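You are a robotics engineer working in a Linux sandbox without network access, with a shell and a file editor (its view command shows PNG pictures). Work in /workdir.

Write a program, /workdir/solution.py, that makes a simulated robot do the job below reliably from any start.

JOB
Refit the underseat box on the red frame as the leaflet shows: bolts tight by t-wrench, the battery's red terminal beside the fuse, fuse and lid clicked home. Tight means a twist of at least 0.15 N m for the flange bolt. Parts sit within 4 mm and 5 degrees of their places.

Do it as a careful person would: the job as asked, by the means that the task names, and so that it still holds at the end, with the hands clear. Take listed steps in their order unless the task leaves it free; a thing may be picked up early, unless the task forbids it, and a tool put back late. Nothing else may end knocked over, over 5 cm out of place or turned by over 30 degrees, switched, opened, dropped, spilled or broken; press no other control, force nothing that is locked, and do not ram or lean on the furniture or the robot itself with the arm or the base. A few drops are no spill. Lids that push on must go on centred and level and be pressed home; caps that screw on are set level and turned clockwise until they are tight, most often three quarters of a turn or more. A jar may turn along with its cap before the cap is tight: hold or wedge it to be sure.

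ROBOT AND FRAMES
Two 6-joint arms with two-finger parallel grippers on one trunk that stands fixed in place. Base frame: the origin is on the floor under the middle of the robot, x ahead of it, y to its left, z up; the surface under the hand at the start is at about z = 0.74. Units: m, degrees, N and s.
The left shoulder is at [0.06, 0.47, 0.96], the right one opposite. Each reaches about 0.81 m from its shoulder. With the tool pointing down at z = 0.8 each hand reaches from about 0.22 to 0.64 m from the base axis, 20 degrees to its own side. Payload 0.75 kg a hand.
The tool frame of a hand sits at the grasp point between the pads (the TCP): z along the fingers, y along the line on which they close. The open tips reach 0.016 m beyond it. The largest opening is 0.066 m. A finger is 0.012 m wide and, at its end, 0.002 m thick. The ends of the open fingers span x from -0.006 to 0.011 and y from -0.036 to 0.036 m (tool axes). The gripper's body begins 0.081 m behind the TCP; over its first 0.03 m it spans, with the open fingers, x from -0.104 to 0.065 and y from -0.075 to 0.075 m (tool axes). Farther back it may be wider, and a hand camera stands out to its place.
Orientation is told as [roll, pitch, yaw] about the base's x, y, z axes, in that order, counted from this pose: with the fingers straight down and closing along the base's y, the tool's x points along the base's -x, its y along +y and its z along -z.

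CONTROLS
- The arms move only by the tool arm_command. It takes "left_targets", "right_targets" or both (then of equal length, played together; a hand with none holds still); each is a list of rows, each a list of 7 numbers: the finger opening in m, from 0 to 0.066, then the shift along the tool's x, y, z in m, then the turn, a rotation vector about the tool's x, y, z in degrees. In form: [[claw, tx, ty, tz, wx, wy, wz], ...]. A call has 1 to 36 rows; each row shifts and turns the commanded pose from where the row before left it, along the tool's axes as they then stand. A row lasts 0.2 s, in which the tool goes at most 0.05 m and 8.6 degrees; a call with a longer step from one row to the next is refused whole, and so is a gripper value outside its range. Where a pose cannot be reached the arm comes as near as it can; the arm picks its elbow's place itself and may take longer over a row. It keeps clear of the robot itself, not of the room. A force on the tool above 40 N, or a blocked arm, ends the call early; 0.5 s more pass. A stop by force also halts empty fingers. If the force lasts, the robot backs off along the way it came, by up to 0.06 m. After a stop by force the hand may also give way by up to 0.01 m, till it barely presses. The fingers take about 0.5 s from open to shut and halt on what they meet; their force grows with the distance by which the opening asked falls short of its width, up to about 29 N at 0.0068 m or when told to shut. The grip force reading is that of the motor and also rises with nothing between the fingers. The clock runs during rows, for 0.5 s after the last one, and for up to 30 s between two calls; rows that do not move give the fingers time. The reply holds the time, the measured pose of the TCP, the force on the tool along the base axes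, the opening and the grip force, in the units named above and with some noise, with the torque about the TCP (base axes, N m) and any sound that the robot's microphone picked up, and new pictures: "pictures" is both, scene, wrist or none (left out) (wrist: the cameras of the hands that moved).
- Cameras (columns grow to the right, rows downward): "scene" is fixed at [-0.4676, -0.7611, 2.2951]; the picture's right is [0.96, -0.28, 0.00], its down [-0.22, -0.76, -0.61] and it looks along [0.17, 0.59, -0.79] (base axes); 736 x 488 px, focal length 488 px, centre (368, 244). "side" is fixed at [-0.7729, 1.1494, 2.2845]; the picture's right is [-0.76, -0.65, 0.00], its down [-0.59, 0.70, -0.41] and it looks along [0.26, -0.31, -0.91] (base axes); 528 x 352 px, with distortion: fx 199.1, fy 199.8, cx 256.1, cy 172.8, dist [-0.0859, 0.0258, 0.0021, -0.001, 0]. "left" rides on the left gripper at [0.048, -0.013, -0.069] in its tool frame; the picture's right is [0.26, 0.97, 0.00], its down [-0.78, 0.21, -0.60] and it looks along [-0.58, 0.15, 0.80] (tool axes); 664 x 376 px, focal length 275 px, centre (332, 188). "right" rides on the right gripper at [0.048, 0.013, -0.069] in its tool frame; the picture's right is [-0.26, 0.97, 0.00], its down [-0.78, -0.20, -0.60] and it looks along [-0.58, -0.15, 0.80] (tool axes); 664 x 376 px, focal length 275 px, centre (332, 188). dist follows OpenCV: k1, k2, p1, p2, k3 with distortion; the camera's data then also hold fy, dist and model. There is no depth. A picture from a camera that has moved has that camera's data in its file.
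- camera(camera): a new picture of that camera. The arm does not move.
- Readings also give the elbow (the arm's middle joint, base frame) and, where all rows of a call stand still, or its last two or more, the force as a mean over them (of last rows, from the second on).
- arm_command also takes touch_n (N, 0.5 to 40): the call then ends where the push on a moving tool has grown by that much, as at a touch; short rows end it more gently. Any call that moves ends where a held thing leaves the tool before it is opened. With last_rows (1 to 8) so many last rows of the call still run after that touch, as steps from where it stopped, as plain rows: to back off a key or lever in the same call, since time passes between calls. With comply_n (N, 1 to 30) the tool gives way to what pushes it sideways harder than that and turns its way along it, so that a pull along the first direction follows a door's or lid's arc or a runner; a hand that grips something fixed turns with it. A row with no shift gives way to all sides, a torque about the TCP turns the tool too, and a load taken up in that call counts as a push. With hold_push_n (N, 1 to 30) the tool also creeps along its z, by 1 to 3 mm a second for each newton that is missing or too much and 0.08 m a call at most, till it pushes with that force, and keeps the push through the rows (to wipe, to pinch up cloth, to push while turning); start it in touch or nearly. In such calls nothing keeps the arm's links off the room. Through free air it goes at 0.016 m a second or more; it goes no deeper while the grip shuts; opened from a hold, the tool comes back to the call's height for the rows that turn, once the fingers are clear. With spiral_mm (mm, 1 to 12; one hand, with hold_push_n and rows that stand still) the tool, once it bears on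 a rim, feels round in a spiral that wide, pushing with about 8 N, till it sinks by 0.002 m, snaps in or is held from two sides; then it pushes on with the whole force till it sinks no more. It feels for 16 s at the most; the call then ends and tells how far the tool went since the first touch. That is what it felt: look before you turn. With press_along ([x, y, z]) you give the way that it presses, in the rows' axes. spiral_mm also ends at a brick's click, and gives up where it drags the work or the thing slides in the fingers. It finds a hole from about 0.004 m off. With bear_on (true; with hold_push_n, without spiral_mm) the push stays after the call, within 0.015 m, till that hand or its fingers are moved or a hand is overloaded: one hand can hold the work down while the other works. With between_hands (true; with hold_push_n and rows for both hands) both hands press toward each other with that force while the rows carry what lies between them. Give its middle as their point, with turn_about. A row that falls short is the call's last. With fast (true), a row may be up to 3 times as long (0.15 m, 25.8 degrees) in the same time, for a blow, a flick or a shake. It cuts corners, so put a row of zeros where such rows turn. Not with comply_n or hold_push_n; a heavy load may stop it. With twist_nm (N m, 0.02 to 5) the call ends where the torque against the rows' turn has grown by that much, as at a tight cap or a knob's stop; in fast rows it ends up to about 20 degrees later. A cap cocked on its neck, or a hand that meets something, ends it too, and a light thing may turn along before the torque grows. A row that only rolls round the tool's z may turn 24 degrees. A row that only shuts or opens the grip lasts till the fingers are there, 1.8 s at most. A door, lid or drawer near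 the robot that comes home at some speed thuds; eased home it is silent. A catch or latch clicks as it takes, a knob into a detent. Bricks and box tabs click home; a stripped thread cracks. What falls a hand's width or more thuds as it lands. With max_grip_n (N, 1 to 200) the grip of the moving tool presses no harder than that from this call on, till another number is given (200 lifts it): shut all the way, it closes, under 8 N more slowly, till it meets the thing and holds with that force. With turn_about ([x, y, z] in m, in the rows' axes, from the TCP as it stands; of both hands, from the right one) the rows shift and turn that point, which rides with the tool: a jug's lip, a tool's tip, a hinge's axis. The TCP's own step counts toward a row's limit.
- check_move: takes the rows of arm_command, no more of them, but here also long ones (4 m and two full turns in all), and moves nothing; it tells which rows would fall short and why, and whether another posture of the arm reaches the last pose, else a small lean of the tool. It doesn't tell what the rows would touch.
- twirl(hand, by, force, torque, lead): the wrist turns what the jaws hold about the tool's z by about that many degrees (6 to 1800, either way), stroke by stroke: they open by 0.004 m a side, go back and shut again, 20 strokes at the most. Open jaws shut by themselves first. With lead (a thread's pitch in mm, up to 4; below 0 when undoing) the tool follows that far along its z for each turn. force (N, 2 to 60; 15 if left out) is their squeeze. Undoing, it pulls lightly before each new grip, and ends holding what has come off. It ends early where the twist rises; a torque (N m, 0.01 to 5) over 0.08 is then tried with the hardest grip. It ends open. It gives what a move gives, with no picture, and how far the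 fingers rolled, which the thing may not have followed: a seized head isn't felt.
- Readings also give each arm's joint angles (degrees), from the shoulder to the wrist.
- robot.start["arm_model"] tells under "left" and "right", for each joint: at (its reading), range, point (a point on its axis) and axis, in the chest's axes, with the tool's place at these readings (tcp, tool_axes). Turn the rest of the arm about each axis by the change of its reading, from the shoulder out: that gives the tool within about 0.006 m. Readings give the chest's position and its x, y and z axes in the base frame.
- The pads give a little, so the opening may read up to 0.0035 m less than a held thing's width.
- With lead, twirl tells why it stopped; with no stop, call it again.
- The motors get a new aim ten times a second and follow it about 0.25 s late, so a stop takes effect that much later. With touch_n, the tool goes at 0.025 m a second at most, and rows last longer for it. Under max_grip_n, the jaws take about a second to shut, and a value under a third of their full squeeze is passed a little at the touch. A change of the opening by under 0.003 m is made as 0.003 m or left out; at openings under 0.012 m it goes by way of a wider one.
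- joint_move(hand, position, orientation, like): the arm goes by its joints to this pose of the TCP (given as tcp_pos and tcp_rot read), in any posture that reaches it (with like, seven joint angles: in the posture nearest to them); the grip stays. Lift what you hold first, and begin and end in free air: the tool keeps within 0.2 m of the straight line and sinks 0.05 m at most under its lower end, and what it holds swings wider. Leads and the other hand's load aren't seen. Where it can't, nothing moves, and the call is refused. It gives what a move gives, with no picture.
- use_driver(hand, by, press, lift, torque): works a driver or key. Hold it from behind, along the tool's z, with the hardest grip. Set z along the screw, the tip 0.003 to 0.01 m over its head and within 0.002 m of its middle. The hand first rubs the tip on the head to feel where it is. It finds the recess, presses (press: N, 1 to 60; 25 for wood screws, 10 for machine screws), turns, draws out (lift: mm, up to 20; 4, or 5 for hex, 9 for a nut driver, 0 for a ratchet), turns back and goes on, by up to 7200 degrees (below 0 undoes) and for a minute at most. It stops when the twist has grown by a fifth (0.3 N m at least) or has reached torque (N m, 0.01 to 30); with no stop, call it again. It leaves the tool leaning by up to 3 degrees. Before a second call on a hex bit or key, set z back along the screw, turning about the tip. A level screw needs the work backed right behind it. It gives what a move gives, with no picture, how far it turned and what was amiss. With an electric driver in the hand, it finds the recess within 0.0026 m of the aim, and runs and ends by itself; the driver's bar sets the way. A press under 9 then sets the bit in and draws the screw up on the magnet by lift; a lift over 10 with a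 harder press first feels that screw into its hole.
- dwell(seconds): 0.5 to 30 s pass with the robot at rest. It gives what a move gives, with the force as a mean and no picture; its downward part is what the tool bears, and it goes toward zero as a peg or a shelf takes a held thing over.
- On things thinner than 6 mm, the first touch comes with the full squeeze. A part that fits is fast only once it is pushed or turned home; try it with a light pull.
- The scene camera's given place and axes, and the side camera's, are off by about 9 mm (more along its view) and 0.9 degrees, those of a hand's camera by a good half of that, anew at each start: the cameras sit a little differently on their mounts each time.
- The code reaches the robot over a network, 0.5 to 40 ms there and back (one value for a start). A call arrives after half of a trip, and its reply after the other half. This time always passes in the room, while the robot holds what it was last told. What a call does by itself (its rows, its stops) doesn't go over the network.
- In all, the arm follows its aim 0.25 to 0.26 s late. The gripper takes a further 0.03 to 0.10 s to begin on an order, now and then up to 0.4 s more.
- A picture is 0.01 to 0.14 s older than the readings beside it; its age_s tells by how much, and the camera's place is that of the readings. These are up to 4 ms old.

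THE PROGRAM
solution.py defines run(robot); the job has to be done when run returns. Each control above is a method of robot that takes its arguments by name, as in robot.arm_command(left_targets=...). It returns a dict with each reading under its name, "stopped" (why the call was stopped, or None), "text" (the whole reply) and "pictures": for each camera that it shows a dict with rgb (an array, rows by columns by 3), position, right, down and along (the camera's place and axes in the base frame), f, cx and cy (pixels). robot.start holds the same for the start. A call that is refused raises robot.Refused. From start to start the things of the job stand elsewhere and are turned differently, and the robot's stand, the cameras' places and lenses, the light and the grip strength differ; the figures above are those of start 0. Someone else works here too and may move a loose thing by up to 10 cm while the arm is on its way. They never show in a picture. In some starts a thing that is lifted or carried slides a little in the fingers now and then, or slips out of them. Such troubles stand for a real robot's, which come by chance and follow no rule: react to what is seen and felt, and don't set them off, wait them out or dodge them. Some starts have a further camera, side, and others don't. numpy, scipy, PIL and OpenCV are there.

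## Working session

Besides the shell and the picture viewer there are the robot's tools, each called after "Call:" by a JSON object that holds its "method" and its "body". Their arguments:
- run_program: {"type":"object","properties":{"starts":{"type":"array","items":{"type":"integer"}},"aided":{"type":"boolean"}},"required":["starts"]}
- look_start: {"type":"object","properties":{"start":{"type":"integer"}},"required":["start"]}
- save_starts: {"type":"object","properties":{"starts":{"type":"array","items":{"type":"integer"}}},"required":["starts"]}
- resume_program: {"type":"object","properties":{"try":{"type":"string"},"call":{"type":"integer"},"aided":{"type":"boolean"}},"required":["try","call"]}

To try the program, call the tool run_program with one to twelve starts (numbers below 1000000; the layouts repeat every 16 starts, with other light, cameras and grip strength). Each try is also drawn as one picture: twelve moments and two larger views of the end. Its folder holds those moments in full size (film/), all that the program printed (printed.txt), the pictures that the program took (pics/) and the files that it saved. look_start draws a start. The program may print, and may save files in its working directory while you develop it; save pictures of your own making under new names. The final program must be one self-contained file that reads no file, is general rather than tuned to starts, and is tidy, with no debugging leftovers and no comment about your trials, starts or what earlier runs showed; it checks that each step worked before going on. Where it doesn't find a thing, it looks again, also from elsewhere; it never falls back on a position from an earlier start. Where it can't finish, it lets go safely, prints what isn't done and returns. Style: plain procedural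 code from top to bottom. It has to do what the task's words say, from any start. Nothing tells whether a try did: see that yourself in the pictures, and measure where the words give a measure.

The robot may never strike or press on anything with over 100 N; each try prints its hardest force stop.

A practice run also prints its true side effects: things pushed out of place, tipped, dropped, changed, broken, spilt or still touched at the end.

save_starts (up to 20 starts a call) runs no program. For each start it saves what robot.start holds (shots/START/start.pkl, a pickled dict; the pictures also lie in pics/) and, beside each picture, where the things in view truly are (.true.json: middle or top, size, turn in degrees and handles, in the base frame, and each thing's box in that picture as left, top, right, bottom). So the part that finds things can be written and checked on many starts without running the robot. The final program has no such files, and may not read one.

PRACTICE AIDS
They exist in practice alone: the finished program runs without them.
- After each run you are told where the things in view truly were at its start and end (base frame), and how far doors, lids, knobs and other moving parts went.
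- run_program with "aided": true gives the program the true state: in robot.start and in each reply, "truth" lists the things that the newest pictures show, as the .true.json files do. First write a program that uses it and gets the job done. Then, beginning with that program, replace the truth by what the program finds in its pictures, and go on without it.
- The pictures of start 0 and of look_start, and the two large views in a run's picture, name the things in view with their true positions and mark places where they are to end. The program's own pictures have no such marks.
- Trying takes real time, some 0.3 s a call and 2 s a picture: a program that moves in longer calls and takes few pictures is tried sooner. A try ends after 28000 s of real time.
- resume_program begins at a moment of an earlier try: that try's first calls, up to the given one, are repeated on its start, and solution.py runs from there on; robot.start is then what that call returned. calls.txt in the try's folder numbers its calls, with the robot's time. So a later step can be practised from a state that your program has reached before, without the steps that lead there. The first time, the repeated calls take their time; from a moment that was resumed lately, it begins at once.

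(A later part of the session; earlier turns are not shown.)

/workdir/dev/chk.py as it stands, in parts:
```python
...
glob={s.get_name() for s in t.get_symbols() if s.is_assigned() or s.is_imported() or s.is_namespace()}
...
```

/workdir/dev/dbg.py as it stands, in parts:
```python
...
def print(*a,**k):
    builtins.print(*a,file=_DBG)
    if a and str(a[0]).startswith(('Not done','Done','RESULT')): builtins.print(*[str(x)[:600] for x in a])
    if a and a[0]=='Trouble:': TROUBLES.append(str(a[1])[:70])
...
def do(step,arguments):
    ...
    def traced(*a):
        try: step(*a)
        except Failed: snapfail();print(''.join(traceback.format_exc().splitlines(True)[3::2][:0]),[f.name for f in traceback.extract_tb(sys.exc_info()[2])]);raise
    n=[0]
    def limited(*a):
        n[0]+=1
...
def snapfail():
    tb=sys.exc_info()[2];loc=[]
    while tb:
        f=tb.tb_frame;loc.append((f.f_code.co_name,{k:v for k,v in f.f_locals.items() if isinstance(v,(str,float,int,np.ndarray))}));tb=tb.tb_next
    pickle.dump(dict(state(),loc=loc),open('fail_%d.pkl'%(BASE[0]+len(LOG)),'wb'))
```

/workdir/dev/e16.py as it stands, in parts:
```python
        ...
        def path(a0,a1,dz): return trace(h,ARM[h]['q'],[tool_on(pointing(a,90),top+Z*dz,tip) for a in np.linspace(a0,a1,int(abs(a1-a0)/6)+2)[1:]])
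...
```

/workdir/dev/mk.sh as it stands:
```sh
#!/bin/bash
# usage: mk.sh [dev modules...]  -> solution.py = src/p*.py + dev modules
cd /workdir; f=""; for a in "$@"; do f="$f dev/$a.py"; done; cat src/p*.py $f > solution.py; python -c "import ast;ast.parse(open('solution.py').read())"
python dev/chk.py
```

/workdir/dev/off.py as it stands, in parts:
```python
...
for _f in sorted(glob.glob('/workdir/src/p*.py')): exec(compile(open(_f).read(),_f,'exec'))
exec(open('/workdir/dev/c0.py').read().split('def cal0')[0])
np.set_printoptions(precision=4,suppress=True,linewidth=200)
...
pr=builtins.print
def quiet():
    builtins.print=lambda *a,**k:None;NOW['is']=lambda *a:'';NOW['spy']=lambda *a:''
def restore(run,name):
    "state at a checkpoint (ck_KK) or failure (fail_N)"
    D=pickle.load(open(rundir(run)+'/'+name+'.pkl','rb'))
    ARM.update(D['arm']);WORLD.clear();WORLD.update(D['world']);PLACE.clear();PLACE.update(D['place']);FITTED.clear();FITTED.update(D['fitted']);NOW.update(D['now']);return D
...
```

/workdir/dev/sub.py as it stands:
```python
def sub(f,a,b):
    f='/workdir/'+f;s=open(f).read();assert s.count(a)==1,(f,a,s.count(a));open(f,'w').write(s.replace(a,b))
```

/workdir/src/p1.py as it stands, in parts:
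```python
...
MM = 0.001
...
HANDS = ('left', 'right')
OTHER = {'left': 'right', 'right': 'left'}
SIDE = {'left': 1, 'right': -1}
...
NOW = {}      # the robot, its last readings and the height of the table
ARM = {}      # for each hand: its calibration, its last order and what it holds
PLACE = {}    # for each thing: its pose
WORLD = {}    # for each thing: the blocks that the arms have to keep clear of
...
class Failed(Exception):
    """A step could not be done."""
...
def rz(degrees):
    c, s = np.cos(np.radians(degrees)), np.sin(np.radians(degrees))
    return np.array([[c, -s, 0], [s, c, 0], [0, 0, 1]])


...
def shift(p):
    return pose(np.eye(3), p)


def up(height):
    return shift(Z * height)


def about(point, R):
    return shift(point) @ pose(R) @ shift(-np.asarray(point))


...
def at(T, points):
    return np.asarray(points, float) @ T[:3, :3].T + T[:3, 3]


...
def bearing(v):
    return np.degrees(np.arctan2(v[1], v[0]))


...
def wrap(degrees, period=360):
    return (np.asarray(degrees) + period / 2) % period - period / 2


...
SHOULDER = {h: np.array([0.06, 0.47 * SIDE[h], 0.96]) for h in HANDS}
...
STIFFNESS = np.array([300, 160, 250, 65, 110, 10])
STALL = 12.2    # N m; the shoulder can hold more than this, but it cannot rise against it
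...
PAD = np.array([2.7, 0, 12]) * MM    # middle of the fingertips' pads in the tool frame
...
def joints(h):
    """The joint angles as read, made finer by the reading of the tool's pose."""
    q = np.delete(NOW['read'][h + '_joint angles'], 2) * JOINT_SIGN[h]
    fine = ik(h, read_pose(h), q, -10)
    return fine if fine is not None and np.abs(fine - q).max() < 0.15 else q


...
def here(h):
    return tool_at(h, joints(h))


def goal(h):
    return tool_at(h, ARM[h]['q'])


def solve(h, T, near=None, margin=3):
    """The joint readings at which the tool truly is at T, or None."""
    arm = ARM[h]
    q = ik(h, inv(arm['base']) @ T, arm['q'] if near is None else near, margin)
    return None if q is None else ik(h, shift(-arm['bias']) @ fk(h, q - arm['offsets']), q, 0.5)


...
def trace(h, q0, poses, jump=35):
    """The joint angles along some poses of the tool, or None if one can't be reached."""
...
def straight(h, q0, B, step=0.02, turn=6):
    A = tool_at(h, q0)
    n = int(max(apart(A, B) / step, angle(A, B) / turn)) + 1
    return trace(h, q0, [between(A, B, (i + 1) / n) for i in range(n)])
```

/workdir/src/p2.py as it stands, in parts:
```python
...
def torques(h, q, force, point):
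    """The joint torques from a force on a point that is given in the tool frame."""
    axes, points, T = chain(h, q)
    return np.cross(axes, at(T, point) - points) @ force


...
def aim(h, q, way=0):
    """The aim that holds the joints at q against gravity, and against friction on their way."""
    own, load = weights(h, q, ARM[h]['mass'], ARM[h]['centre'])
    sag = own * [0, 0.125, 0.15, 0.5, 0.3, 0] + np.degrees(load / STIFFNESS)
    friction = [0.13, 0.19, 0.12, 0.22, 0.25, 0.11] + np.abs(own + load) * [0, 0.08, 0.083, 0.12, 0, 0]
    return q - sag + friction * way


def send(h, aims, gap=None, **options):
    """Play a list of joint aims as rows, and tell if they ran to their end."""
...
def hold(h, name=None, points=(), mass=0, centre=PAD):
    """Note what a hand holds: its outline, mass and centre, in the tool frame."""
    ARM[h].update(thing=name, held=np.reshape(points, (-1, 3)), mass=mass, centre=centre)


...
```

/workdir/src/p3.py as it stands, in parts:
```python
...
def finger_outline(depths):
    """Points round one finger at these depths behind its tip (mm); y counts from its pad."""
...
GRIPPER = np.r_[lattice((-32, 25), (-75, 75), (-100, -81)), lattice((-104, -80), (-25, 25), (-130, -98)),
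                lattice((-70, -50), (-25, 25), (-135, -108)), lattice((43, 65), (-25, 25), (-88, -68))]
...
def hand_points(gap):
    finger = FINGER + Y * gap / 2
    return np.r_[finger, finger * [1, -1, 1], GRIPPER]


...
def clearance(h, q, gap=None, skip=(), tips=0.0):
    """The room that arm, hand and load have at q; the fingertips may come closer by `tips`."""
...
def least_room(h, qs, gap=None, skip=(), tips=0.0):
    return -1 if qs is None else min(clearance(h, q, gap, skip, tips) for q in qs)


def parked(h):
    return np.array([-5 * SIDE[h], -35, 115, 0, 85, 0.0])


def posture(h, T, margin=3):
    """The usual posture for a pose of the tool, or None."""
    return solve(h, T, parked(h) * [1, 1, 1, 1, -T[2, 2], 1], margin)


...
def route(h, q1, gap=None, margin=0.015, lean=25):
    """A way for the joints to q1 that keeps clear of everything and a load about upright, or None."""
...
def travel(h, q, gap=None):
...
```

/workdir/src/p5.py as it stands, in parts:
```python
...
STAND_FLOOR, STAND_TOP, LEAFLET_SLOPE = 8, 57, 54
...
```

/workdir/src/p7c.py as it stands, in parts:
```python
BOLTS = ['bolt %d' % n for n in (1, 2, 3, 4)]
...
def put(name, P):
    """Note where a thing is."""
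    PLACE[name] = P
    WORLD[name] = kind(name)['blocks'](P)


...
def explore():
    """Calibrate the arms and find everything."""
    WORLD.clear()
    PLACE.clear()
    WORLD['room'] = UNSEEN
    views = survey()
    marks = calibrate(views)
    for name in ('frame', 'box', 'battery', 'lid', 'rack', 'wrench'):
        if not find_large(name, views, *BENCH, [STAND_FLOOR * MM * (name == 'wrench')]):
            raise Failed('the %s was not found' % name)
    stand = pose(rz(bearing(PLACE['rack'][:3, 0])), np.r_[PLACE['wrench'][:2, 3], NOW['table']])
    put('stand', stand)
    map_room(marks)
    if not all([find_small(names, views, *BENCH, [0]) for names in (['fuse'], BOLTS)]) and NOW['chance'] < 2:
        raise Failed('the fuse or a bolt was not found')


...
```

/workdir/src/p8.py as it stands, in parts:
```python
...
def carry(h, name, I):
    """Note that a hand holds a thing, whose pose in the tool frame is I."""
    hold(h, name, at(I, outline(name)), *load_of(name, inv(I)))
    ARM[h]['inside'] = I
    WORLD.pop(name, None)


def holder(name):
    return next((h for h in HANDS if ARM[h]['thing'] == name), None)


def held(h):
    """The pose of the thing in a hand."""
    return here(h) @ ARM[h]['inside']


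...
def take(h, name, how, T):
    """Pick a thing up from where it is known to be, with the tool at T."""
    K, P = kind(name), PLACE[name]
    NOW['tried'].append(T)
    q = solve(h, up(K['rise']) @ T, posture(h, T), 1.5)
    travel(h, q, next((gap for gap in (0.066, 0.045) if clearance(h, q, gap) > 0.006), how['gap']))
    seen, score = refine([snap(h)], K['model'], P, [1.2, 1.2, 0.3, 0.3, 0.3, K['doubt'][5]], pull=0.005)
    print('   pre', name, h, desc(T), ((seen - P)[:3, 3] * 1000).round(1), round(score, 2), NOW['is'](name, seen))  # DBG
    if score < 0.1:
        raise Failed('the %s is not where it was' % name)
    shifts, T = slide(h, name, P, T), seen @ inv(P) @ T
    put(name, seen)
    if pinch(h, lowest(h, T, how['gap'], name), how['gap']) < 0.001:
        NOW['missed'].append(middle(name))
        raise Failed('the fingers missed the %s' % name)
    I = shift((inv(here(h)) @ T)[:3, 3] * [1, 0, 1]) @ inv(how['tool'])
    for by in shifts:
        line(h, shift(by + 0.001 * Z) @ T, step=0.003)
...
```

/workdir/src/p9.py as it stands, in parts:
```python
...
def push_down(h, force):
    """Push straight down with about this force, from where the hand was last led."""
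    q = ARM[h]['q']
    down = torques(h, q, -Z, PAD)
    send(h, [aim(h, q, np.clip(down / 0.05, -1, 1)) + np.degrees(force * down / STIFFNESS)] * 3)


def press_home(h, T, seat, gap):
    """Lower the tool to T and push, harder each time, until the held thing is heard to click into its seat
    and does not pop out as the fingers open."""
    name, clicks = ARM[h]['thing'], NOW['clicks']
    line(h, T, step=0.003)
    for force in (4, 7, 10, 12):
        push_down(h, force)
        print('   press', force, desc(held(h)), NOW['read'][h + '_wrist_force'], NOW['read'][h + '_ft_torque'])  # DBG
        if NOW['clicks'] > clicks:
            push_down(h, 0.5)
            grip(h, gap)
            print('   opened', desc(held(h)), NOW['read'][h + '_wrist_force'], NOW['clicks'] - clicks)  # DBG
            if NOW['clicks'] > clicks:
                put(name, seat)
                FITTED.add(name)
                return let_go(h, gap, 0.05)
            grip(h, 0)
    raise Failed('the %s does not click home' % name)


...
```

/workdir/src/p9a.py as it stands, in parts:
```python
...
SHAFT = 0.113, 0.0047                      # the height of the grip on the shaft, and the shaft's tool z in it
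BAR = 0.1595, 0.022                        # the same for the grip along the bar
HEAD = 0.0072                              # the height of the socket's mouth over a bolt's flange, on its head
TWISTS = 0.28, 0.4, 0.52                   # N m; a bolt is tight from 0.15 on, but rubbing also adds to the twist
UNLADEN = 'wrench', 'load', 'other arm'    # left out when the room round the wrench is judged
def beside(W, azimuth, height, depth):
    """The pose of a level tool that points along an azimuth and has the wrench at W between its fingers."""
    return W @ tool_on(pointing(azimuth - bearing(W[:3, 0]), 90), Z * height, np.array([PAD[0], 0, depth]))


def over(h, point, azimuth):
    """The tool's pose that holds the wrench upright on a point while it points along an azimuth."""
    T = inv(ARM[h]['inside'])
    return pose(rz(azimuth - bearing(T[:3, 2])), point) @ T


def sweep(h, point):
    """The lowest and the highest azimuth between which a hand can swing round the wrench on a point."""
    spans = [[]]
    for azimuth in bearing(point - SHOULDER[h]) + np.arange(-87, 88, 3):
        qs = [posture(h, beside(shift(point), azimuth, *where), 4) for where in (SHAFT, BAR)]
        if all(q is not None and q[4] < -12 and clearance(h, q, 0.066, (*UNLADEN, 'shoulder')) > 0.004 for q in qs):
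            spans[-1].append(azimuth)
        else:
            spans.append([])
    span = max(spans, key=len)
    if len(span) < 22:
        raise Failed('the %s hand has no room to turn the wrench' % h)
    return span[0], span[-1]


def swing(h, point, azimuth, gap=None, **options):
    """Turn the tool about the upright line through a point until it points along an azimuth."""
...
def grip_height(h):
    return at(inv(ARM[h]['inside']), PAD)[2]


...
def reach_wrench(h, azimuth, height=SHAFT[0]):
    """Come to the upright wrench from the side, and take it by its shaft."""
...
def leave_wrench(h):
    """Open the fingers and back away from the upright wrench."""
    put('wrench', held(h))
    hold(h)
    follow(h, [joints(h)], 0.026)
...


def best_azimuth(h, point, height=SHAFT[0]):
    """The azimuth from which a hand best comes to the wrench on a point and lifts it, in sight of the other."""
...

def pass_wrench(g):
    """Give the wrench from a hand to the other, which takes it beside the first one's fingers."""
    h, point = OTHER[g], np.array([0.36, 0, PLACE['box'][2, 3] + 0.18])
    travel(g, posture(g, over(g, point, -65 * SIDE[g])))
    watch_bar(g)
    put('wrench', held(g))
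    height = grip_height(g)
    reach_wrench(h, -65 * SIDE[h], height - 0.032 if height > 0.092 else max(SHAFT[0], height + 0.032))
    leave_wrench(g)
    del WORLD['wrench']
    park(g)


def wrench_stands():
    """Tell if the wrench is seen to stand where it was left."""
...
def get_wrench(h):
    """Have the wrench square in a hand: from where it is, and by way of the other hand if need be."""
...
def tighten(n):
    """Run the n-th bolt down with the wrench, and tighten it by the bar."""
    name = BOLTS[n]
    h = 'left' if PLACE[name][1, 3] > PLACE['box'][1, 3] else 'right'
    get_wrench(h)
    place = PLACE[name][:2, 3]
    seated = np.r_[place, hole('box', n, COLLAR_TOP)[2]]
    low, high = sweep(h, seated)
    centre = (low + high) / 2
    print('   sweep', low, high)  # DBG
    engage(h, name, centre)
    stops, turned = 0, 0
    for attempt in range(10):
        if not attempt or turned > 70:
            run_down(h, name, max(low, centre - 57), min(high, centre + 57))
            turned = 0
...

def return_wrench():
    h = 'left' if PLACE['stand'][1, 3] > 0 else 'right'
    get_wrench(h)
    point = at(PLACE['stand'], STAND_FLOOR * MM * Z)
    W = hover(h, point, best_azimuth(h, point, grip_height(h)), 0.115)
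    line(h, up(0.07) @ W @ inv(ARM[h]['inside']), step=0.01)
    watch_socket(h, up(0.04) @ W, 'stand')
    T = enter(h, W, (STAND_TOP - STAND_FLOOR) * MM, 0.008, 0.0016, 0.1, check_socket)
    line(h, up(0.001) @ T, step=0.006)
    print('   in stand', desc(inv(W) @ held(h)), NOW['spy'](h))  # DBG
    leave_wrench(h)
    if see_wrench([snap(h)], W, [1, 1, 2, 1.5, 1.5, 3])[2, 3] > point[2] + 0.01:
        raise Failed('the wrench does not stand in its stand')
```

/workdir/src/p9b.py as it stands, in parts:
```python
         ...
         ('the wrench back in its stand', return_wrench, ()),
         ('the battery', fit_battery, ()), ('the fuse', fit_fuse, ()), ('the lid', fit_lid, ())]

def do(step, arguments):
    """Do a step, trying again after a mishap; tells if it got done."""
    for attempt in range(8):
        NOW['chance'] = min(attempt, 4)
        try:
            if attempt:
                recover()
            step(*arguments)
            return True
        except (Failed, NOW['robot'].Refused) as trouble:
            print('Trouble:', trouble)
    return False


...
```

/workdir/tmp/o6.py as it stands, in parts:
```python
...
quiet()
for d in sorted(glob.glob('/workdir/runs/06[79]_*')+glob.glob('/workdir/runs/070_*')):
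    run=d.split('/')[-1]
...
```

```bash
cd /workdir; cat > tmp/ed.py <<'E'
exec(open('/workdir/dev/sub.py').read())
sub('src/p8.py',"    if score < 0.1:\n        raise Failed('the %s is not where it was' % name)","    if score < (0.1 if name in BOLTS + ['wrench'] else 0.2):\n        raise Failed('the %s is not where it was' % name)")
sub('src/p9.py','''    """Push straight down with about this force, from where the hand was last led."""
    q = ARM[h]['q']
    down = torques(h, q, -Z, PAD)
    send(h, [aim(h, q, np.clip(down / 0.05, -1, 1)) + np.degrees(force * down / STIFFNESS)] * 3)
''','''    """Push straight down with about this force, from where the hand was last led. With no force the hand
    only leans on the friction of its joints."""
    q = ARM[h]['q']
    down = torques(h, q, -Z, PAD)
    way = np.clip(down / 0.05, -1, 1) * (1 if force else 0.6)
    send(h, [aim(h, q, way) + np.degrees(force * down / STIFFNESS)] * 3)
''')
sub('src/p9.py',"push_down(h, 0.5)","push_down(h, 0)")
sub('src/p9a.py','''def sweep(h, point):
    """The lowest and the highest azimuth between which a hand can swing round the wrench on a point."""
    spans = [[]]
    for azimuth in bearing(point - SHOULDER[h]) + np.arange(-87, 88, 3):
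        qs = [posture(h, beside(shift(point), azimuth, *where), 4) for where in (SHAFT, BAR)]
        if all(q is not None and q[4] < -12 and clearance(h, q, 0.066, (*UNLADEN, 'shoulder')) > 0.004 for q in qs):
            spans[-1].append(azimuth)
        else:
            spans.append([])
    span = max(spans, key=len)
    if len(span) < 22:
''','''def sweep(h, point, other, least):
    """The lowest and the highest azimuth, `least` apart or more, between which a hand can swing round the
    wrench on a point: at its shaft, and also at some other height and depth."""
    spans = [[]]
    for azimuth in bearing(point - SHOULDER[h]) + np.arange(-87, 88, 3):
        qs = [posture(h, beside(shift(point), azimuth, *where), 4) for where in (SHAFT, other)]
        if all(q is not None and q[4] < -12 and clearance(h, q, 0.066, (*UNLADEN, 'shoulder')) > 0.004 for q in qs):
            spans[-1].append(azimuth)
        else:
            spans.append([])
    span = max(spans, key=len)
    if not span or span[-1] - span[0] < least:
''')
sub('src/p9a.py',"low, high = sweep(h, seated)","low, high = sweep(h, seated, BAR, 62)")
s=open('src/p9a.py').read()
s+='''

def turn_wrench():
    """Turn the wrench in its stand until its bar points about as it did at first."""
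    h = 'left' if PLACE['stand'][1, 3] > 0 else 'right'
    for stroke in range(6):
        if holder('wrench') or not wrench_stands():
            return_wrench()
            continue
        point, turn = PLACE['wrench'][:3, 3], wrap(NOW['bar'] - bearing(PLACE['wrench'][:3, 0]), 180)
        print('   to turn', turn)  # DBG
        if abs(turn) < 15:
            return
        low, high = sweep(h, point, (SHAFT[0], SHAFT[1] + 0.06), 15)
        turn = np.clip(turn, low - high, high - low)
        centre = np.clip(best_azimuth(h, point), low + abs(turn) / 2, high - abs(turn) / 2)
        reach_wrench(h, centre - turn / 2)
        swing(h, point, centre + turn / 2)
        leave_wrench(h)
    raise Failed('the wrench cannot be turned as it stood')
'''
open('src/p9a.py','w').write(s)
sub('src/p7c.py',"    put('stand', stand)\n","    put('stand', stand)\n    NOW['bar'] = bearing(PLACE['wrench'][:3, 0])\n")
sub('src/p9b.py',"('the fuse', fit_fuse, ()), ('the lid', fit_lid, ())]","('the fuse', fit_fuse, ()), ('the lid', fit_lid, ()),\n         ('the wrench turned as it stood', turn_wrench, ())]")
sub('src/p9b.py',"        except (Failed, NOW['robot'].Refused) as trouble:","        except Exception as trouble:    # a failed check, a refused call, or pictures that show too little to go on")
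sub('dev/dbg.py',"[f.name for f in traceback.extract_tb(sys.exc_info()[2])]);raise\n","[f.name for f in traceback.extract_tb(sys.exc_info()[2])]);raise\n        except Exception: snapfail();print('CRASH',traceback.format_exc());raise\n")
E
python tmp/ed.py; dev/mk.sh dbg stop; cat > tmp/o10.py <<'E'
import sys;sys.path.insert(0,'/workdir/dev')
from off import *
quiet()
for run in sorted(glob.glob('/workdir/runs/06[79]_*')+glob.glob('/workdir/runs/070_*')):
    run=run.split('/')[-1]
    try: restore(run,'ck_14')
    except Exception as e: continue
    for h in HANDS: ARM[h]['q']=parked(h);hold(h)
    put('lid',PLACE['box'] @ shift(np.array([-107, 0, 99.5]) * MM))
    h='left';point=PLACE['wrench'][:3,3]
    try: low,high=sweep(h,point,(SHAFT[0], SHAFT[1] + 0.06),15)
    except Failed: pr(run,'no room');continue
    b=best_azimuth(h,point);res=[]
    for turn in (-90,90):
        turn=np.clip(turn,low-high,high-low);c=np.clip(b,low+abs(turn)/2,high-abs(turn)/2)
        T=beside(PLACE['wrench'],c-turn/2,*SHAFT);q=solve(h,T@up(-0.06),posture(h,T),1.5)
        qs=None if q is None else straight(h,q,T,0.008)
        q2=qs and trace(h,qs[-1],[about(point,rz(t))@T for t in np.linspace(0,turn,16)[1:]])
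        q3=q2 and straight(h,q2[-1],about(point,rz(turn))@T@up(-0.06),0.01)
        res.append((q is not None and route(h,q,0.066) is not None,bool(qs),bool(q2),bool(q3),round(1000*least_room(h,q3 and qs+q2+q3,0.066,UNLADEN))))
    pr(run,int(run.split('start')[1])%16,(point*1000).round(),round(low),round(high),round(b),res)
E
OMP_NUM_THREADS=1 python tmp/o10.py
```

```text
067_start26 10 [346. 391. 749.] -90 -63 -70 [(True, True, True, True, 8), (True, True, True, True, 4)]
067_start29 13 [394. 540. 751.] 54 84 -48 [(False, True, True, True, 5), (True, True, True, True, 4)]
067_start30 14 [396. 340. 750.] -93 -51 -56 [(True, True, True, True, 11), (False, True, True, True, 6)]
067_start33 1 [443. 391. 748.] -84 -36 -42 [(False, True, True, True, 10), (True, True, True, True, 4)]
067_start34 2 [442. 390. 750.] -84 -39 -42 [(True, True, True, True, 17), (False, True, True, True, 11)]
067_start35 3 [396. 538. 750.] 53 83 -49 [(False, True, True, True, 6), (True, True, True, True, 6)]
067_start36 4 [443. 440. 750.] -77 -38 -45 [(True, True, True, True, 15), (False, True, True, True, 9)]
069_start38 6 [444. 490. 750.] 36 75 -42 [(True, True, True, True, 6), (True, True, True, True, 12)]
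069_start39 7 [394. 439. 749.] -77 -53 -60 [(True, True, True, True, 15), (True, True, True, True, 11)]
069_start40 no room
069_start42 10 [346. 391. 750.] -91 -67 -71 [(True, True, True, True, 19), (True, True, True, True, 15)]
069_start43 11 [394. 439. 750.] -77 -53 -60 [(True, True, True, True, 14), (True, True, True, True, 10)]
069_start44 12 [445. 539. 750.] 37 82 -45 [(True, True, True, True, 10), (True, True, True, True, 10)]
070_start46 14 [393. 340. 749.] -93 -54 -56 [(True, True, True, True, 19), (True, True, True, True, 15)]
070_start47 15 [394. 440. 751.] -77 -53 -60 [(True, True, True, True, 13), (True, True, True, True, 9)]
070_start48 0 [394. 540. 752.] 54 84 -48 [(True, True, True, True, 6), (True, True, True, True, 6)]
070_start49 1 [442. 392. 749.] -84 -39 -42 [(True, True, True, True, 17), (True, True, True, True, 12)]
070_start50 2 [444. 391. 751.] -84 -36 -42 [(True, True, True, True, 11), (True, True, True, True, 5)]
070_start53 5 [494. 491. 749.] -69 -3 -22 [(True, True, True, True, 13), (True, True, True, False, -1000)]
070_start61 13 [393. 540. 750.] 54 84 -48 [(False, True, True, True, 6), (True, True, True, True, 6)]
```

```bash
cd /workdir; cp tmp/bak/src_1700/p9a.py src/p9a.py; cat > tmp/ed.py <<'E'
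exec(open('/workdir/dev/sub.py').read())
sub('src/p9b.py',"('the fuse', fit_fuse, ()), ('the lid', fit_lid, ()),\n         ('the wrench turned as it stood', turn_wrench, ())]","('the fuse', fit_fuse, ()), ('the lid', fit_lid, ())]")
E
python tmp/ed.py; cat > tmp/o10.py <<'E'
import sys;sys.path.insert(0,'/workdir/dev')
from off import *
quiet()
seen=set()
for run in sorted(glob.glob('/workdir/runs/06[379]_*')+glob.glob('/workdir/runs/070_*'))[::-1]:
    run=run.split('/')[-1];L=int(run.split('start')[1])%16
    if L in seen: continue
    try: restore(run,'ck_11')
    except Exception as e: continue
    seen.add(L);NOW['limit']=STALL
    g=holder('wrench');h=OTHER[g];q0=ARM[g]['q'].copy();I=ARM[g]['inside'];res=[]
    for m in (45,50,65,90,110,120,125):
        ARM[g]['q']=q0;ARM[h]['q']=parked(h);WORLD.pop('wrench',None);carry(g,'wrench',I)
        point=np.array([0.36,0,PLACE['box'][2,3]+0.18])
        q=posture(g,over(g,point,-m*SIDE[g]))
        if q is None or route(g,q) is None: res.append('%d:giver'%m);continue
        ARM[g]['q']=q;put('wrench',goal(g)@I)
        T=beside(PLACE['wrench'],-m*SIDE[h],grip_height(g)-0.032,SHAFT[1]);p=solve(h,T@up(-0.06),posture(h,T),1.5)
        if p is None or route(h,p,0.066) is None: res.append('%d:taker'%m);continue
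        qs=straight(h,p,T,0.008);back=straight(g,q,goal(g)@up(-0.06),0.01)
        A=at(T,hand_points(0.026));B=at(goal(g),hand_points(0.026))
        res.append('%d:%s%s gap%.0f q5 %.0f'%(m,'ok' if qs else 'NO','ok' if back else 'NO',cdist(A,B).min()*1000,qs[-1][4]))
    point=at(PLACE['stand'],STAND_FLOOR*MM*Z)
    pr(L,g,res,round(best_azimuth(h,point,0.081)),flush=True)
E
OMP_NUM_THREADS=1 python tmp/o10.py; for r in runs/070_start*; do grep "sweep" $r/debug.txt | tail -1; done
```

```text
13 right ['45:okok gap4 q5 -47', '50:okok gap2 q5 -45', '65:okok gap9 q5 -45', '90:okok gap14 q5 -59', '110:okok gap11 q5 -75', '120:okok gap7 q5 -84', '125:okok gap5 q5 -88'] -48
5 right ['45:okok gap4 q5 -51', '50:okok gap2 q5 -49', '65:okok gap9 q5 -49', '90:okok gap13 q5 -62', '110:okok gap11 q5 -78', '120:okok gap7 q5 -86', '125:okok gap5 q5 -91'] -22
2 right ['45:okok gap4 q5 -49', '50:okok gap2 q5 -47', '65:okok gap9 q5 -47', '90:okok gap14 q5 -60', '110:okok gap11 q5 -76', '120:okok gap7 q5 -85', '125:okok gap6 q5 -89'] -42
1 right ['45:okok gap4 q5 -46', '50:okok gap2 q5 -45', '65:okok gap9 q5 -45', '90:okok gap13 q5 -58', '110:okok gap11 q5 -74', '120:okok gap7 q5 -83', '125:okok gap5 q5 -88'] -42
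0 right ['45:okok gap4 q5 -47', '50:okok gap2 q5 -46', '65:okok gap9 q5 -46', '90:okok gap14 q5 -59', '110:okok gap11 q5 -75', '120:okok gap7 q5 -84', '125:okok gap5 q5 -88'] -48
15 right ['45:okok gap4 q5 -47', '50:okok gap2 q5 -46', '65:okok gap9 q5 -46', '90:okok gap13 q5 -60', '110:okok gap11 q5 -76', '120:okok gap7 q5 -84', '125:okok gap5 q5 -89'] -60
14 right ['45:okok gap4 q5 -48', '50:okok gap2 q5 -46', '65:okok gap9 q5 -46', '90:okok gap13 q5 -60', '110:okok gap11 q5 -76', '120:okok gap7 q5 -84', '125:okok gap5 q5 -89'] -56
12 right ['45:okok gap4 q5 -49', '50:okok gap2 q5 -48', '65:okok gap9 q5 -47', '90:okok gap13 q5 -61', '110:okok gap11 q5 -77', '120:okok gap7 q5 -86', '125:okok gap5 q5 -90'] -45
11 right ['45:okok gap4 q5 -48', '50:okok gap2 q5 -46', '65:okok gap9 q5 -46', '90:okok gap13 q5 -60', '110:okok gap11 q5 -76', '120:okok gap7 q5 -85', '125:okok gap5 q5 -89'] -60
10 right ['45:okok gap4 q5 -41', '50:okok gap2 q5 -40', '65:okok gap9 q5 -40', '90:okok gap14 q5 -55', '110:okok gap11 q5 -71', '120:okok gap7 q5 -80', '125:okok gap5 q5 -85'] -70
9 right ['45:okok gap4 q5 -57', '50:okok gap1 q5 -55', '65:okok gap5 q5 -55', '90:okok gap11 q5 -65', '110:okok gap6 q5 -80', '120:okok gap4 q5 -88', '125:okok gap4 q5 -92'] -89
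8 right ['45:okok gap4 q5 -46', '50:okok gap2 q5 -45', '65:okok gap9 q5 -45', '90:okok gap13 q5 -58', '110:okok gap11 q5 -75', '120:okok gap7 q5 -83', '125:okok gap5 q5 -88'] -66
7 right ['45:okok gap4 q5 -46', '50:okok gap2 q5 -45', '65:okok gap8 q5 -45', '90:okok gap13 q5 -58', '110:okok gap11 q5 -74', '120:okok gap7 q5 -83', '125:okok gap5 q5 -88'] -55
6 right ['45:okok gap4 q5 -47', '50:okok gap2 q5 -45', '65:okok gap9 q5 -45', '90:okok gap13 q5 -58', '110:okok gap11 q5 -75', '120:okok gap7 q5 -83', '125:okok gap5 q5 -88'] -42
4 right ['45:okok gap4 q5 -48', '50:okok gap2 q5 -47', '65:okok gap9 q5 -47', '90:okok gap13 q5 -61', '110:okok gap11 q5 -77', '120:okok gap7 q5 -85', '125:okok gap5 q5 -90'] -44
3 right ['45:okok gap4 q5 -47', '50:okok gap2 q5 -46', '65:okok gap9 q5 -46', '90:okok gap13 q5 -59', '110:okok gap11 q5 -75', '120:okok gap7 q5 -84', '125:okok gap5 q5 -89'] -48
   sweep -60.173958981822324 92.82604101817768
   sweep -53.40553726992694 102.59446273007306
   sweep -38.98464926511933 105.01535073488067
   sweep -59.65744990219564 96.34255009780436
   sweep -59.671259777254654 96.32874022274535
   sweep -29.06949138478871 78.9305086152113
   sweep -38.82400408157891 105.17599591842108
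```

```bash
cd /workdir; cat > tmp/o11.py <<'E'
import sys;sys.path.insert(0,'/workdir/dev')
from off import *
quiet()
def dense(gap):
    F=finger_outline(np.arange(0,97,1.5)).reshape(-1,3,2,3);P=[]
    for a in np.linspace(0,1,12):
        for b in np.linspace(0,1,6):
            if a in (0,1) or b in (0,1): P.append((F[:,0,0]*(1-a)+F[:,2,0]*a)*(1-b)+(F[:,0,1]*(1-a)+F[:,2,1]*a)*b)
    P=np.concatenate(P)+Y*gap/2
    return np.r_[P,P*[1,-1,1],GRIPPER]
from scipy.spatial import cKDTree
for m in (50,55,58,60,65,75,90,110,115,120,125,130):
    A=beside(np.eye(4),m,0.113,SHAFT[1]);B=beside(np.eye(4),-m,0.081,SHAFT[1])
    pr(m,[round(1000*cKDTree(at(A,dense(a))).query(at(B@up(-d),dense(b)))[0].min(),1) for a,b,d in ((0.008,0.026,0),(0.026,0.008,0),(0.008,0.066,0.06),(0.008,0.05,0.04))])
E
OMP_NUM_THREADS=1 python tmp/o11.py
```

```text
50 [np.float64(4.1), np.float64(2.8), np.float64(31.7), np.float64(18.5)]
55 [np.float64(6.9), np.float64(5.5), np.float64(39.5), np.float64(23.0)]
58 [np.float64(8.4), np.float64(6.8), np.float64(43.3), np.float64(25.6)]
60 [np.float64(9.3), np.float64(7.6), np.float64(45.4), np.float64(27.2)]
65 [np.float64(11.2), np.float64(9.3), np.float64(49.6), np.float64(30.5)]
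75 [np.float64(13.8), np.float64(11.0), np.float64(52.4), np.float64(34.4)]
90 [np.float64(15.1), np.float64(13.4), np.float64(51.3), np.float64(34.2)]
110 [np.float64(12.8), np.float64(10.6), np.float64(52.3), np.float64(33.0)]
115 [np.float64(11.2), np.float64(9.3), np.float64(49.6), np.float64(30.5)]
120 [np.float64(9.3), np.float64(7.6), np.float64(45.4), np.float64(27.2)]
125 [np.float64(6.9), np.float64(5.5), np.float64(39.5), np.float64(23.0)]
130 [np.float64(4.1), np.float64(2.8), np.float64(31.7), np.float64(18.5)]
```

```bash
cd /workdir; cat > tmp/ed.py <<'E'
exec(open('/workdir/dev/sub.py').read())
sub('src/p9a.py','''def pass_wrench(g):
    """Give the wrench from a hand to the other, which takes it beside the first one's fingers."""
    h, point = OTHER[g], np.array([0.36, 0, PLACE['box'][2, 3] + 0.18])
    travel(g, posture(g, over(g, point, -65 * SIDE[g])))
''','''def pass_wrench(g, inward=65):
    """Give the wrench from a hand to the other, which takes it beside the first one's fingers. Both point
    `inward` by so many degrees."""
    h, point = OTHER[g], np.array([0.36, 0, PLACE['box'][2, 3] + 0.18])
    travel(g, posture(g, over(g, point, -inward * SIDE[g])))
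''')
sub('src/p9a.py',"reach_wrench(h, -65 * SIDE[h], height - 0.032 if height > 0.092 else max(SHAFT[0], height + 0.032))","reach_wrench(h, -inward * SIDE[h], height - BESIDE if height > 0.092 else max(SHAFT[0], height + BESIDE))")
sub('src/p9a.py',"HEAD = 0.0072 ","BESIDE = 0.032                             # how far apart two hands hold the shaft\nHEAD = 0.0072 ")
sub('src/p9a.py','''def return_wrench():
    h = 'left' if PLACE['stand'][1, 3] > 0 else 'right'
    get_wrench(h)
    point = at(PLACE['stand'], STAND_FLOOR * MM * Z)
''','''def return_wrench():
    """Put the wrench back. The hands meet at an angle that leaves its bar pointing about as it did at first."""
    h = 'left' if PLACE['stand'][1, 3] > 0 else 'right'
    g, point = OTHER[h], at(PLACE['stand'], STAND_FLOOR * MM * Z)
    if holder('wrench') == g:
        bar = bearing(held(g)[:3, 0]) - bearing(here(g)[:3, 2]) + best_azimuth(h, point, SHAFT[0] - BESIDE)
        pass_wrench(g, min(range(56, 125, 4), key=lambda inward: abs(wrap(bar + 2 * inward * SIDE[h] - NOW['bar'], 180))))
    get_wrench(h)
''')
sub('src/p9a.py',"    h, point = OTHER[g], np.array([0.36, 0, PLACE['box'][2, 3] + 0.18])\n","    h, point = OTHER[g], np.array([0.36, 0, PLACE['box'][2, 3] + 0.18])\n    print('   pass', g, inward)  # DBG\n")
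E
python tmp/ed.py; dev/mk.sh dbg stop
```

```text
(no output)
```

Call:
{"method": "run_program", "body": {"starts": [51,52,54,56,58,60,62,89], "aided": true}}

```text
start 51: the program ran to its end; ended at 3613 s after 1778 calls; force stops 0; side effects: none; picture: runs/072_start51/film.png
truly, at the start (base frame, m): underseat box middle [0.541, -0.334, 0.795], turned 166.0 degrees; slim battery middle [0.627, 0.317, 0.787], turned -84.0 degrees; flange bolt middle [0.454, 0.346, 0.747], turned -49.0 degrees; fuse block middle [0.497, 0.318, 0.748], turned 175.0 degrees; battery lid middle [0.575, 0.446, 0.749], turned -97.0 degrees; short t-wrench middle [0.395, 0.54, 0.83], turned 0.0 degrees
truly, at the end (base frame, m): underseat box middle [0.494, 0.051, 0.809], turned -90.0 degrees; slim battery middle [0.495, 0.162, 0.805], turned -90.0 degrees; flange bolt middle [0.445, 0.232, 0.863], turned 6.0 degrees; flange bolt middle [0.41, -0.132, 0.863], turned 13.0 degrees; battery lid middle [0.494, 0.158, 0.864], turned -90.0 degrees; lid middle [0.243, -0.661, 1.121], turned 177.0 degrees; spray can middle [0.243, -0.661, 1.037], turned 177.0 degrees; coolant bottle middle [0.382, -0.657, 1.059], turned 176.0 degrees; short t-wrench middle [0.394, 0.539, 0.83], turned -13.0 degrees; motor oil bottle middle [0.094, -0.655, 1.059], turned -180.0 degrees; lid middle [0.094, -0.655, 1.163], turned -180.0 degrees; motor oil bottle middle [-0.044, -0.655, 1.059], turned 177.0 degrees
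Done.
RESULT t 3613.3 cpu 394 calls 1778 pics 478 troubles ['the battery does not sit in its well', 'the battery does not sit in its well']

start 52: the program ran to its end; ended at 3294 s after 1521 calls; force stops 0; side effects: none; picture: runs/072_start52/film.png
truly, at the start (base frame, m): underseat box middle [0.699, -0.452, 0.795], turned -178.0 degrees; slim battery middle [0.663, 0.227, 0.787], turned -80.0 degrees; flange bolt middle [0.476, 0.361, 0.747], turned -93.0 degrees; flange bolt middle [0.409, 0.264, 0.755], turned 166.0 degrees; flange bolt middle [0.483, 0.251, 0.747], turned -37.0 degrees; flange bolt middle [0.384, 0.184, 0.747], turned 22.0 degrees; fuse block middle [0.352, -0.098, 0.748], turned -123.0 degrees; battery lid middle [0.633, 0.342, 0.749], turned -94.0 degrees; short t-wrench middle [0.445, 0.44, 0.83], turned 0.0 degrees
truly, at the end (base frame, m): underseat box middle [0.545, -0.05, 0.809], turned -90.0 degrees; slim battery middle [0.545, 0.062, 0.805], turned -90.0 degrees; flange bolt middle [0.495, 0.132, 0.863], turned -125.0 degrees; flange bolt middle [0.595, 0.132, 0.863], turned -108.0 degrees; battery lid middle [0.545, 0.057, 0.864], turned -90.0 degrees; short t-wrench middle [0.444, 0.439, 0.83], turned -176.0 degrees; lid middle [0.293, -0.761, 1.121], turned 177.0 degrees; spray can middle [0.293, -0.761, 1.037], turned 177.0 degrees; motor oil bottle middle [0.144, -0.755, 1.059], turned -180.0 degrees; coolant bottle middle [0.432, -0.757, 1.059], turned 176.0 degrees; lid middle [0.432, -0.757, 1.163], turned 176.0 degrees; motor oil bottle middle [0.006, -0.755, 1.059], turned 177.0 degrees
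Done.
RESULT t 3293.6 cpu 453 calls 1521 pics 391 troubles ['there is no free way for the right arm', 'a straight move is out of reach of the left arm', 'the left arm was stopped in row 19 (left hand): the held thing left th']

start 54: the program ran to its end; ended at 3150 s after 1504 calls; force stops 1, the hardest at 40 N; side effects: none; picture: runs/072_start54/film.png
truly, at the start (base frame, m): underseat box middle [0.495, -0.44, 0.795], turned 26.0 degrees; slim battery middle [0.634, 0.254, 0.787], turned -92.0 degrees; flange bolt middle [0.433, 0.433, 0.755], turned -62.0 degrees; flange bolt middle [0.388, 0.273, 0.749], turned 158.0 degrees; flange bolt middle [0.482, 0.328, 0.747], turned 84.0 degrees; flange bolt middle [0.487, 0.235, 0.747], turned -132.0 degrees; fuse block middle [0.501, 0.393, 0.748], turned -92.0 degrees; battery lid middle [0.625, 0.407, 0.749], turned 93.0 degrees; short t-wrench middle [0.445, 0.49, 0.83], turned 0.0 degrees
truly, at the end (base frame, m): underseat box middle [0.545, 0.0, 0.809], turned -90.0 degrees; slim battery middle [0.544, 0.113, 0.805], turned -90.0 degrees; flange bolt middle [0.46, -0.182, 0.863], turned -60.0 degrees; flange bolt middle [0.495, 0.182, 0.863], turned 21.0 degrees; fuse block middle [0.493, 0.071, 0.833], turned -91.0 degrees; battery lid middle [0.545, 0.107, 0.864], turned -90.0 degrees; lid middle [0.293, -0.711, 1.121], turned 177.0 degrees; spray can middle [0.293, -0.711, 1.037], turned 177.0 degrees; motor oil bottle middle [0.144, -0.705, 1.059], turned -180.0 degrees; short t-wrench middle [0.444, 0.49, 0.83], turned -176.0 degrees; lid middle [0.144, -0.705, 1.163], turned -180.0 degrees; coolant bottle middle [0.433, -0.706, 1.059], turned 176.0 degrees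; lid middle [0.433, -0.706, 1.163], turned 176.0 degrees; motor oil bottle middle [0.006, -0.705, 1.059], turned 177.0 degrees; lid middle [0.006, -0.705, 1.163], turned 177.0 degrees
Done.
RESULT t 3149.6 cpu 363 calls 1504 pics 387 troubles ['the right arm was stopped in row 2 (right hand): the force on the tool']

start 56: the program ran to its end; ended at 3652 s after 1697 calls; force stops 0; side effects: none; picture: runs/072_start56/film.png
truly, at the start (base frame, m): underseat box middle [0.5, -0.385, 0.795], turned -77.0 degrees; slim battery middle [0.521, 0.267, 0.787], turned -153.0 degrees; flange bolt middle [0.321, 0.404, 0.755], turned -114.0 degrees; flange bolt middle [0.414, 0.345, 0.747], turned 56.0 degrees; fuse block middle [0.419, 0.27, 0.748], turned 106.0 degrees; battery lid middle [0.546, 0.447, 0.749], turned 146.0 degrees; short t-wrench middle [0.345, 0.49, 0.83], turned 0.0 degrees; leaflet middle [0.774, 0.214, 0.873], turned -92.0 degrees
truly, at the end (base frame, m): underseat box middle [0.444, 0.001, 0.809], turned -90.0 degrees; slim battery middle [0.444, 0.112, 0.805], turned -90.0 degrees; flange bolt middle [0.36, -0.182, 0.863], turned 82.0 degrees; flange bolt middle [0.395, 0.182, 0.863], turned 135.0 degrees; battery lid middle [0.444, 0.108, 0.864], turned -90.0 degrees; short t-wrench middle [0.345, 0.49, 0.83], turned -149.0 degrees; coolant bottle middle [0.332, -0.707, 1.059], turned 176.0 degrees; lid middle [0.332, -0.707, 1.163], turned 176.0 degrees; lid middle [0.193, -0.711, 1.121], turned 177.0 degrees; spray can middle [0.193, -0.711, 1.037], turned 177.0 degrees; motor oil bottle middle [0.044, -0.705, 1.059], turned -180.0 degrees
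Done.
RESULT t 3652.3 cpu 427 calls 1697 pics 447 troubles ['the wrench has swung in the fingers']

start 58: the program ran to its end; ended at 4582 s after 2344 calls; force stops 0; side effects: none; picture: runs/072_start58/film.png
truly, at the start (base frame, m): underseat box middle [0.521, -0.479, 0.795], turned -136.0 degrees; slim battery middle [0.514, 0.165, 0.787], turned -18.0 degrees; flange bolt middle [0.399, 0.213, 0.747], turned 168.0 degrees; flange bolt middle [0.363, 0.265, 0.755], turned -104.0 degrees; flange bolt middle [0.412, 0.188, 0.747], turned 164.0 degrees; flange bolt middle [0.298, 0.243, 0.749], turned 158.0 degrees; fuse block middle [0.405, 0.282, 0.748], turned -127.0 degrees; battery lid middle [0.56, 0.34, 0.749], turned 72.0 degrees; short t-wrench middle [0.345, 0.39, 0.83], turned 0.0 degrees
truly, at the end (base frame, m): underseat box middle [0.445, -0.099, 0.809], turned -90.0 degrees; slim battery middle [0.445, 0.012, 0.805], turned -90.0 degrees; flange bolt middle [0.36, -0.282, 0.863], turned -3.0 degrees; battery lid middle [0.445, 0.008, 0.864], turned -90.0 degrees; short t-wrench middle [0.344, 0.391, 0.83], turned 170.0 degrees; coolant bottle middle [0.333, -0.807, 1.059], turned 176.0 degrees; lid middle [0.333, -0.807, 1.163], turned 176.0 degrees; lid middle [0.193, -0.811, 1.121], turned 177.0 degrees; spray can middle [0.193, -0.811, 1.037], turned 177.0 degrees; motor oil bottle middle [0.044, -0.805, 1.059], turned -180.0 degrees; lid middle [0.044, -0.805, 1.163], turned -180.0 degrees
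Done.
RESULT t 4581.6 cpu 506 calls 2344 pics 636 troubles ['a straight move is out of reach of the right arm', 'the wrench seems to have slid in the fingers', 'the wrench does not go in']

start 60: the program ran to its end; ended at 3326 s after 1560 calls; force stops 0; side effects: none; picture: runs/072_start60/film.png
truly, at the start (base frame, m): underseat box middle [0.598, -0.35, 0.795], turned 161.0 degrees; slim battery middle [0.55, 0.326, 0.787], turned -111.0 degrees; flange bolt middle [0.457, 0.403, 0.755], turned 93.0 degrees; flange bolt middle [0.364, 0.358, 0.747], turned 162.0 degrees; flange bolt middle [0.394, 0.39, 0.747], turned -129.0 degrees; flange bolt middle [0.356, 0.311, 0.747], turned -118.0 degrees; fuse block middle [0.693, 0.316, 0.748], turned -48.0 degrees; battery lid middle [0.586, 0.446, 0.749], turned -92.0 degrees; short t-wrench middle [0.445, 0.54, 0.83], turned 0.0 degrees
truly, at the end (base frame, m): underseat box middle [0.545, 0.05, 0.809], turned -90.0 degrees; slim battery middle [0.545, 0.162, 0.805], turned -90.0 degrees; flange bolt middle [0.46, -0.132, 0.863], turned 47.0 degrees; battery lid middle [0.545, 0.157, 0.864], turned -90.0 degrees; lid middle [0.293, -0.661, 1.121], turned 177.0 degrees; spray can middle [0.293, -0.661, 1.037], turned 177.0 degrees; motor oil bottle middle [0.144, -0.655, 1.059], turned -180.0 degrees; coolant bottle middle [0.432, -0.657, 1.059], turned 176.0 degrees; lid middle [0.432, -0.657, 1.163], turned 176.0 degrees; short t-wrench middle [0.445, 0.539, 0.83], turned 1.0 degrees; motor oil bottle middle [0.006, -0.655, 1.059], turned 177.0 degrees
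Done.
RESULT t 3326.1 cpu 437 calls 1560 pics 403 troubles ['the right arm was stopped in row 3 (right hand): the held thing left t', 'there is no free way for the right arm']

start 62: the program ran to its end; ended at 3331 s after 1530 calls; force stops 1, the hardest at 40 N; side effects: none; picture: runs/072_start62/film.png
truly, at the start (base frame, m): underseat box middle [0.531, -0.471, 0.795], turned -7.0 degrees; slim battery middle [0.639, 0.103, 0.787], turned 13.0 degrees; flange bolt middle [0.432, 0.277, 0.747], turned 115.0 degrees; flange bolt middle [0.438, 0.132, 0.746], turned 65.0 degrees; flange bolt middle [0.517, 0.165, 0.747], turned 52.0 degrees; flange bolt middle [0.389, 0.081, 0.747], turned 78.0 degrees; fuse block middle [0.318, 0.099, 0.748], turned 106.0 degrees; battery lid middle [0.61, 0.293, 0.749], turned 139.0 degrees; short t-wrench middle [0.395, 0.34, 0.83], turned 0.0 degrees
truly, at the end (base frame, m): underseat box middle [0.494, -0.15, 0.809], turned -90.0 degrees; slim battery middle [0.494, -0.039, 0.805], turned -90.0 degrees; flange bolt middle [0.41, -0.332, 0.863], turned -137.0 degrees; battery lid middle [0.494, -0.043, 0.864], turned -90.0 degrees; short t-wrench middle [0.394, 0.34, 0.83], turned 180.0 degrees; spray can middle [0.243, -0.861, 1.037], turned 177.0 degrees; coolant bottle middle [0.382, -0.857, 1.059], turned 176.0 degrees
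Done.
RESULT t 3330.7 cpu 394 calls 1530 pics 409 troubles ['the right arm was stopped in row 6 (right hand): the force on the tool', 'the bolt 4 is not well in the hand']

start 89: the program ran to its end; ended at 3749 s after 1754 calls; force stops 0; side effects: none; picture: runs/072_start89/film.png
truly, at the start (base frame, m): underseat box middle [0.579, -0.433, 0.795], turned -178.0 degrees; slim battery middle [0.536, 0.149, 0.787], turned -97.0 degrees; flange bolt middle [0.321, 0.325, 0.75], turned 29.0 degrees; flange bolt middle [0.331, 0.22, 0.746], turned -38.0 degrees; flange bolt middle [0.418, 0.211, 0.747], turned 86.0 degrees; fuse block middle [0.465, 0.394, 0.748], turned 80.0 degrees; battery lid middle [0.445, 0.286, 0.749], turned -90.0 degrees; short t-wrench middle [0.295, 0.39, 0.83], turned 0.0 degrees; leaflet middle [0.713, 0.119, 0.873], turned -90.0 degrees
truly, at the end (base frame, m): underseat box middle [0.396, -0.1, 0.809], turned -90.0 degrees; slim battery middle [0.396, 0.013, 0.805], turned -90.0 degrees; flange bolt middle [0.345, 0.082, 0.863], turned -78.0 degrees; fuse block middle [0.344, -0.029, 0.833], turned 90.0 degrees; battery lid middle [0.396, 0.007, 0.864], turned -90.0 degrees; short t-wrench middle [0.294, 0.391, 0.83], turned 24.0 degrees; coolant bottle middle [0.282, -0.807, 1.059], turned 176.0 degrees; lid middle [0.282, -0.807, 1.163], turned 176.0 degrees; lid middle [0.143, -0.811, 1.121], turned 177.0 degrees; spray can middle [0.143, -0.811, 1.037], turned 177.0 degrees
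Done.
RESULT t 3748.8 cpu 499 calls 1754 pics 453 troubles ['there is no free way for the left arm', 'the bolt 4 is not well in the hand', 'the bolt 4 is not well in the hand']
```

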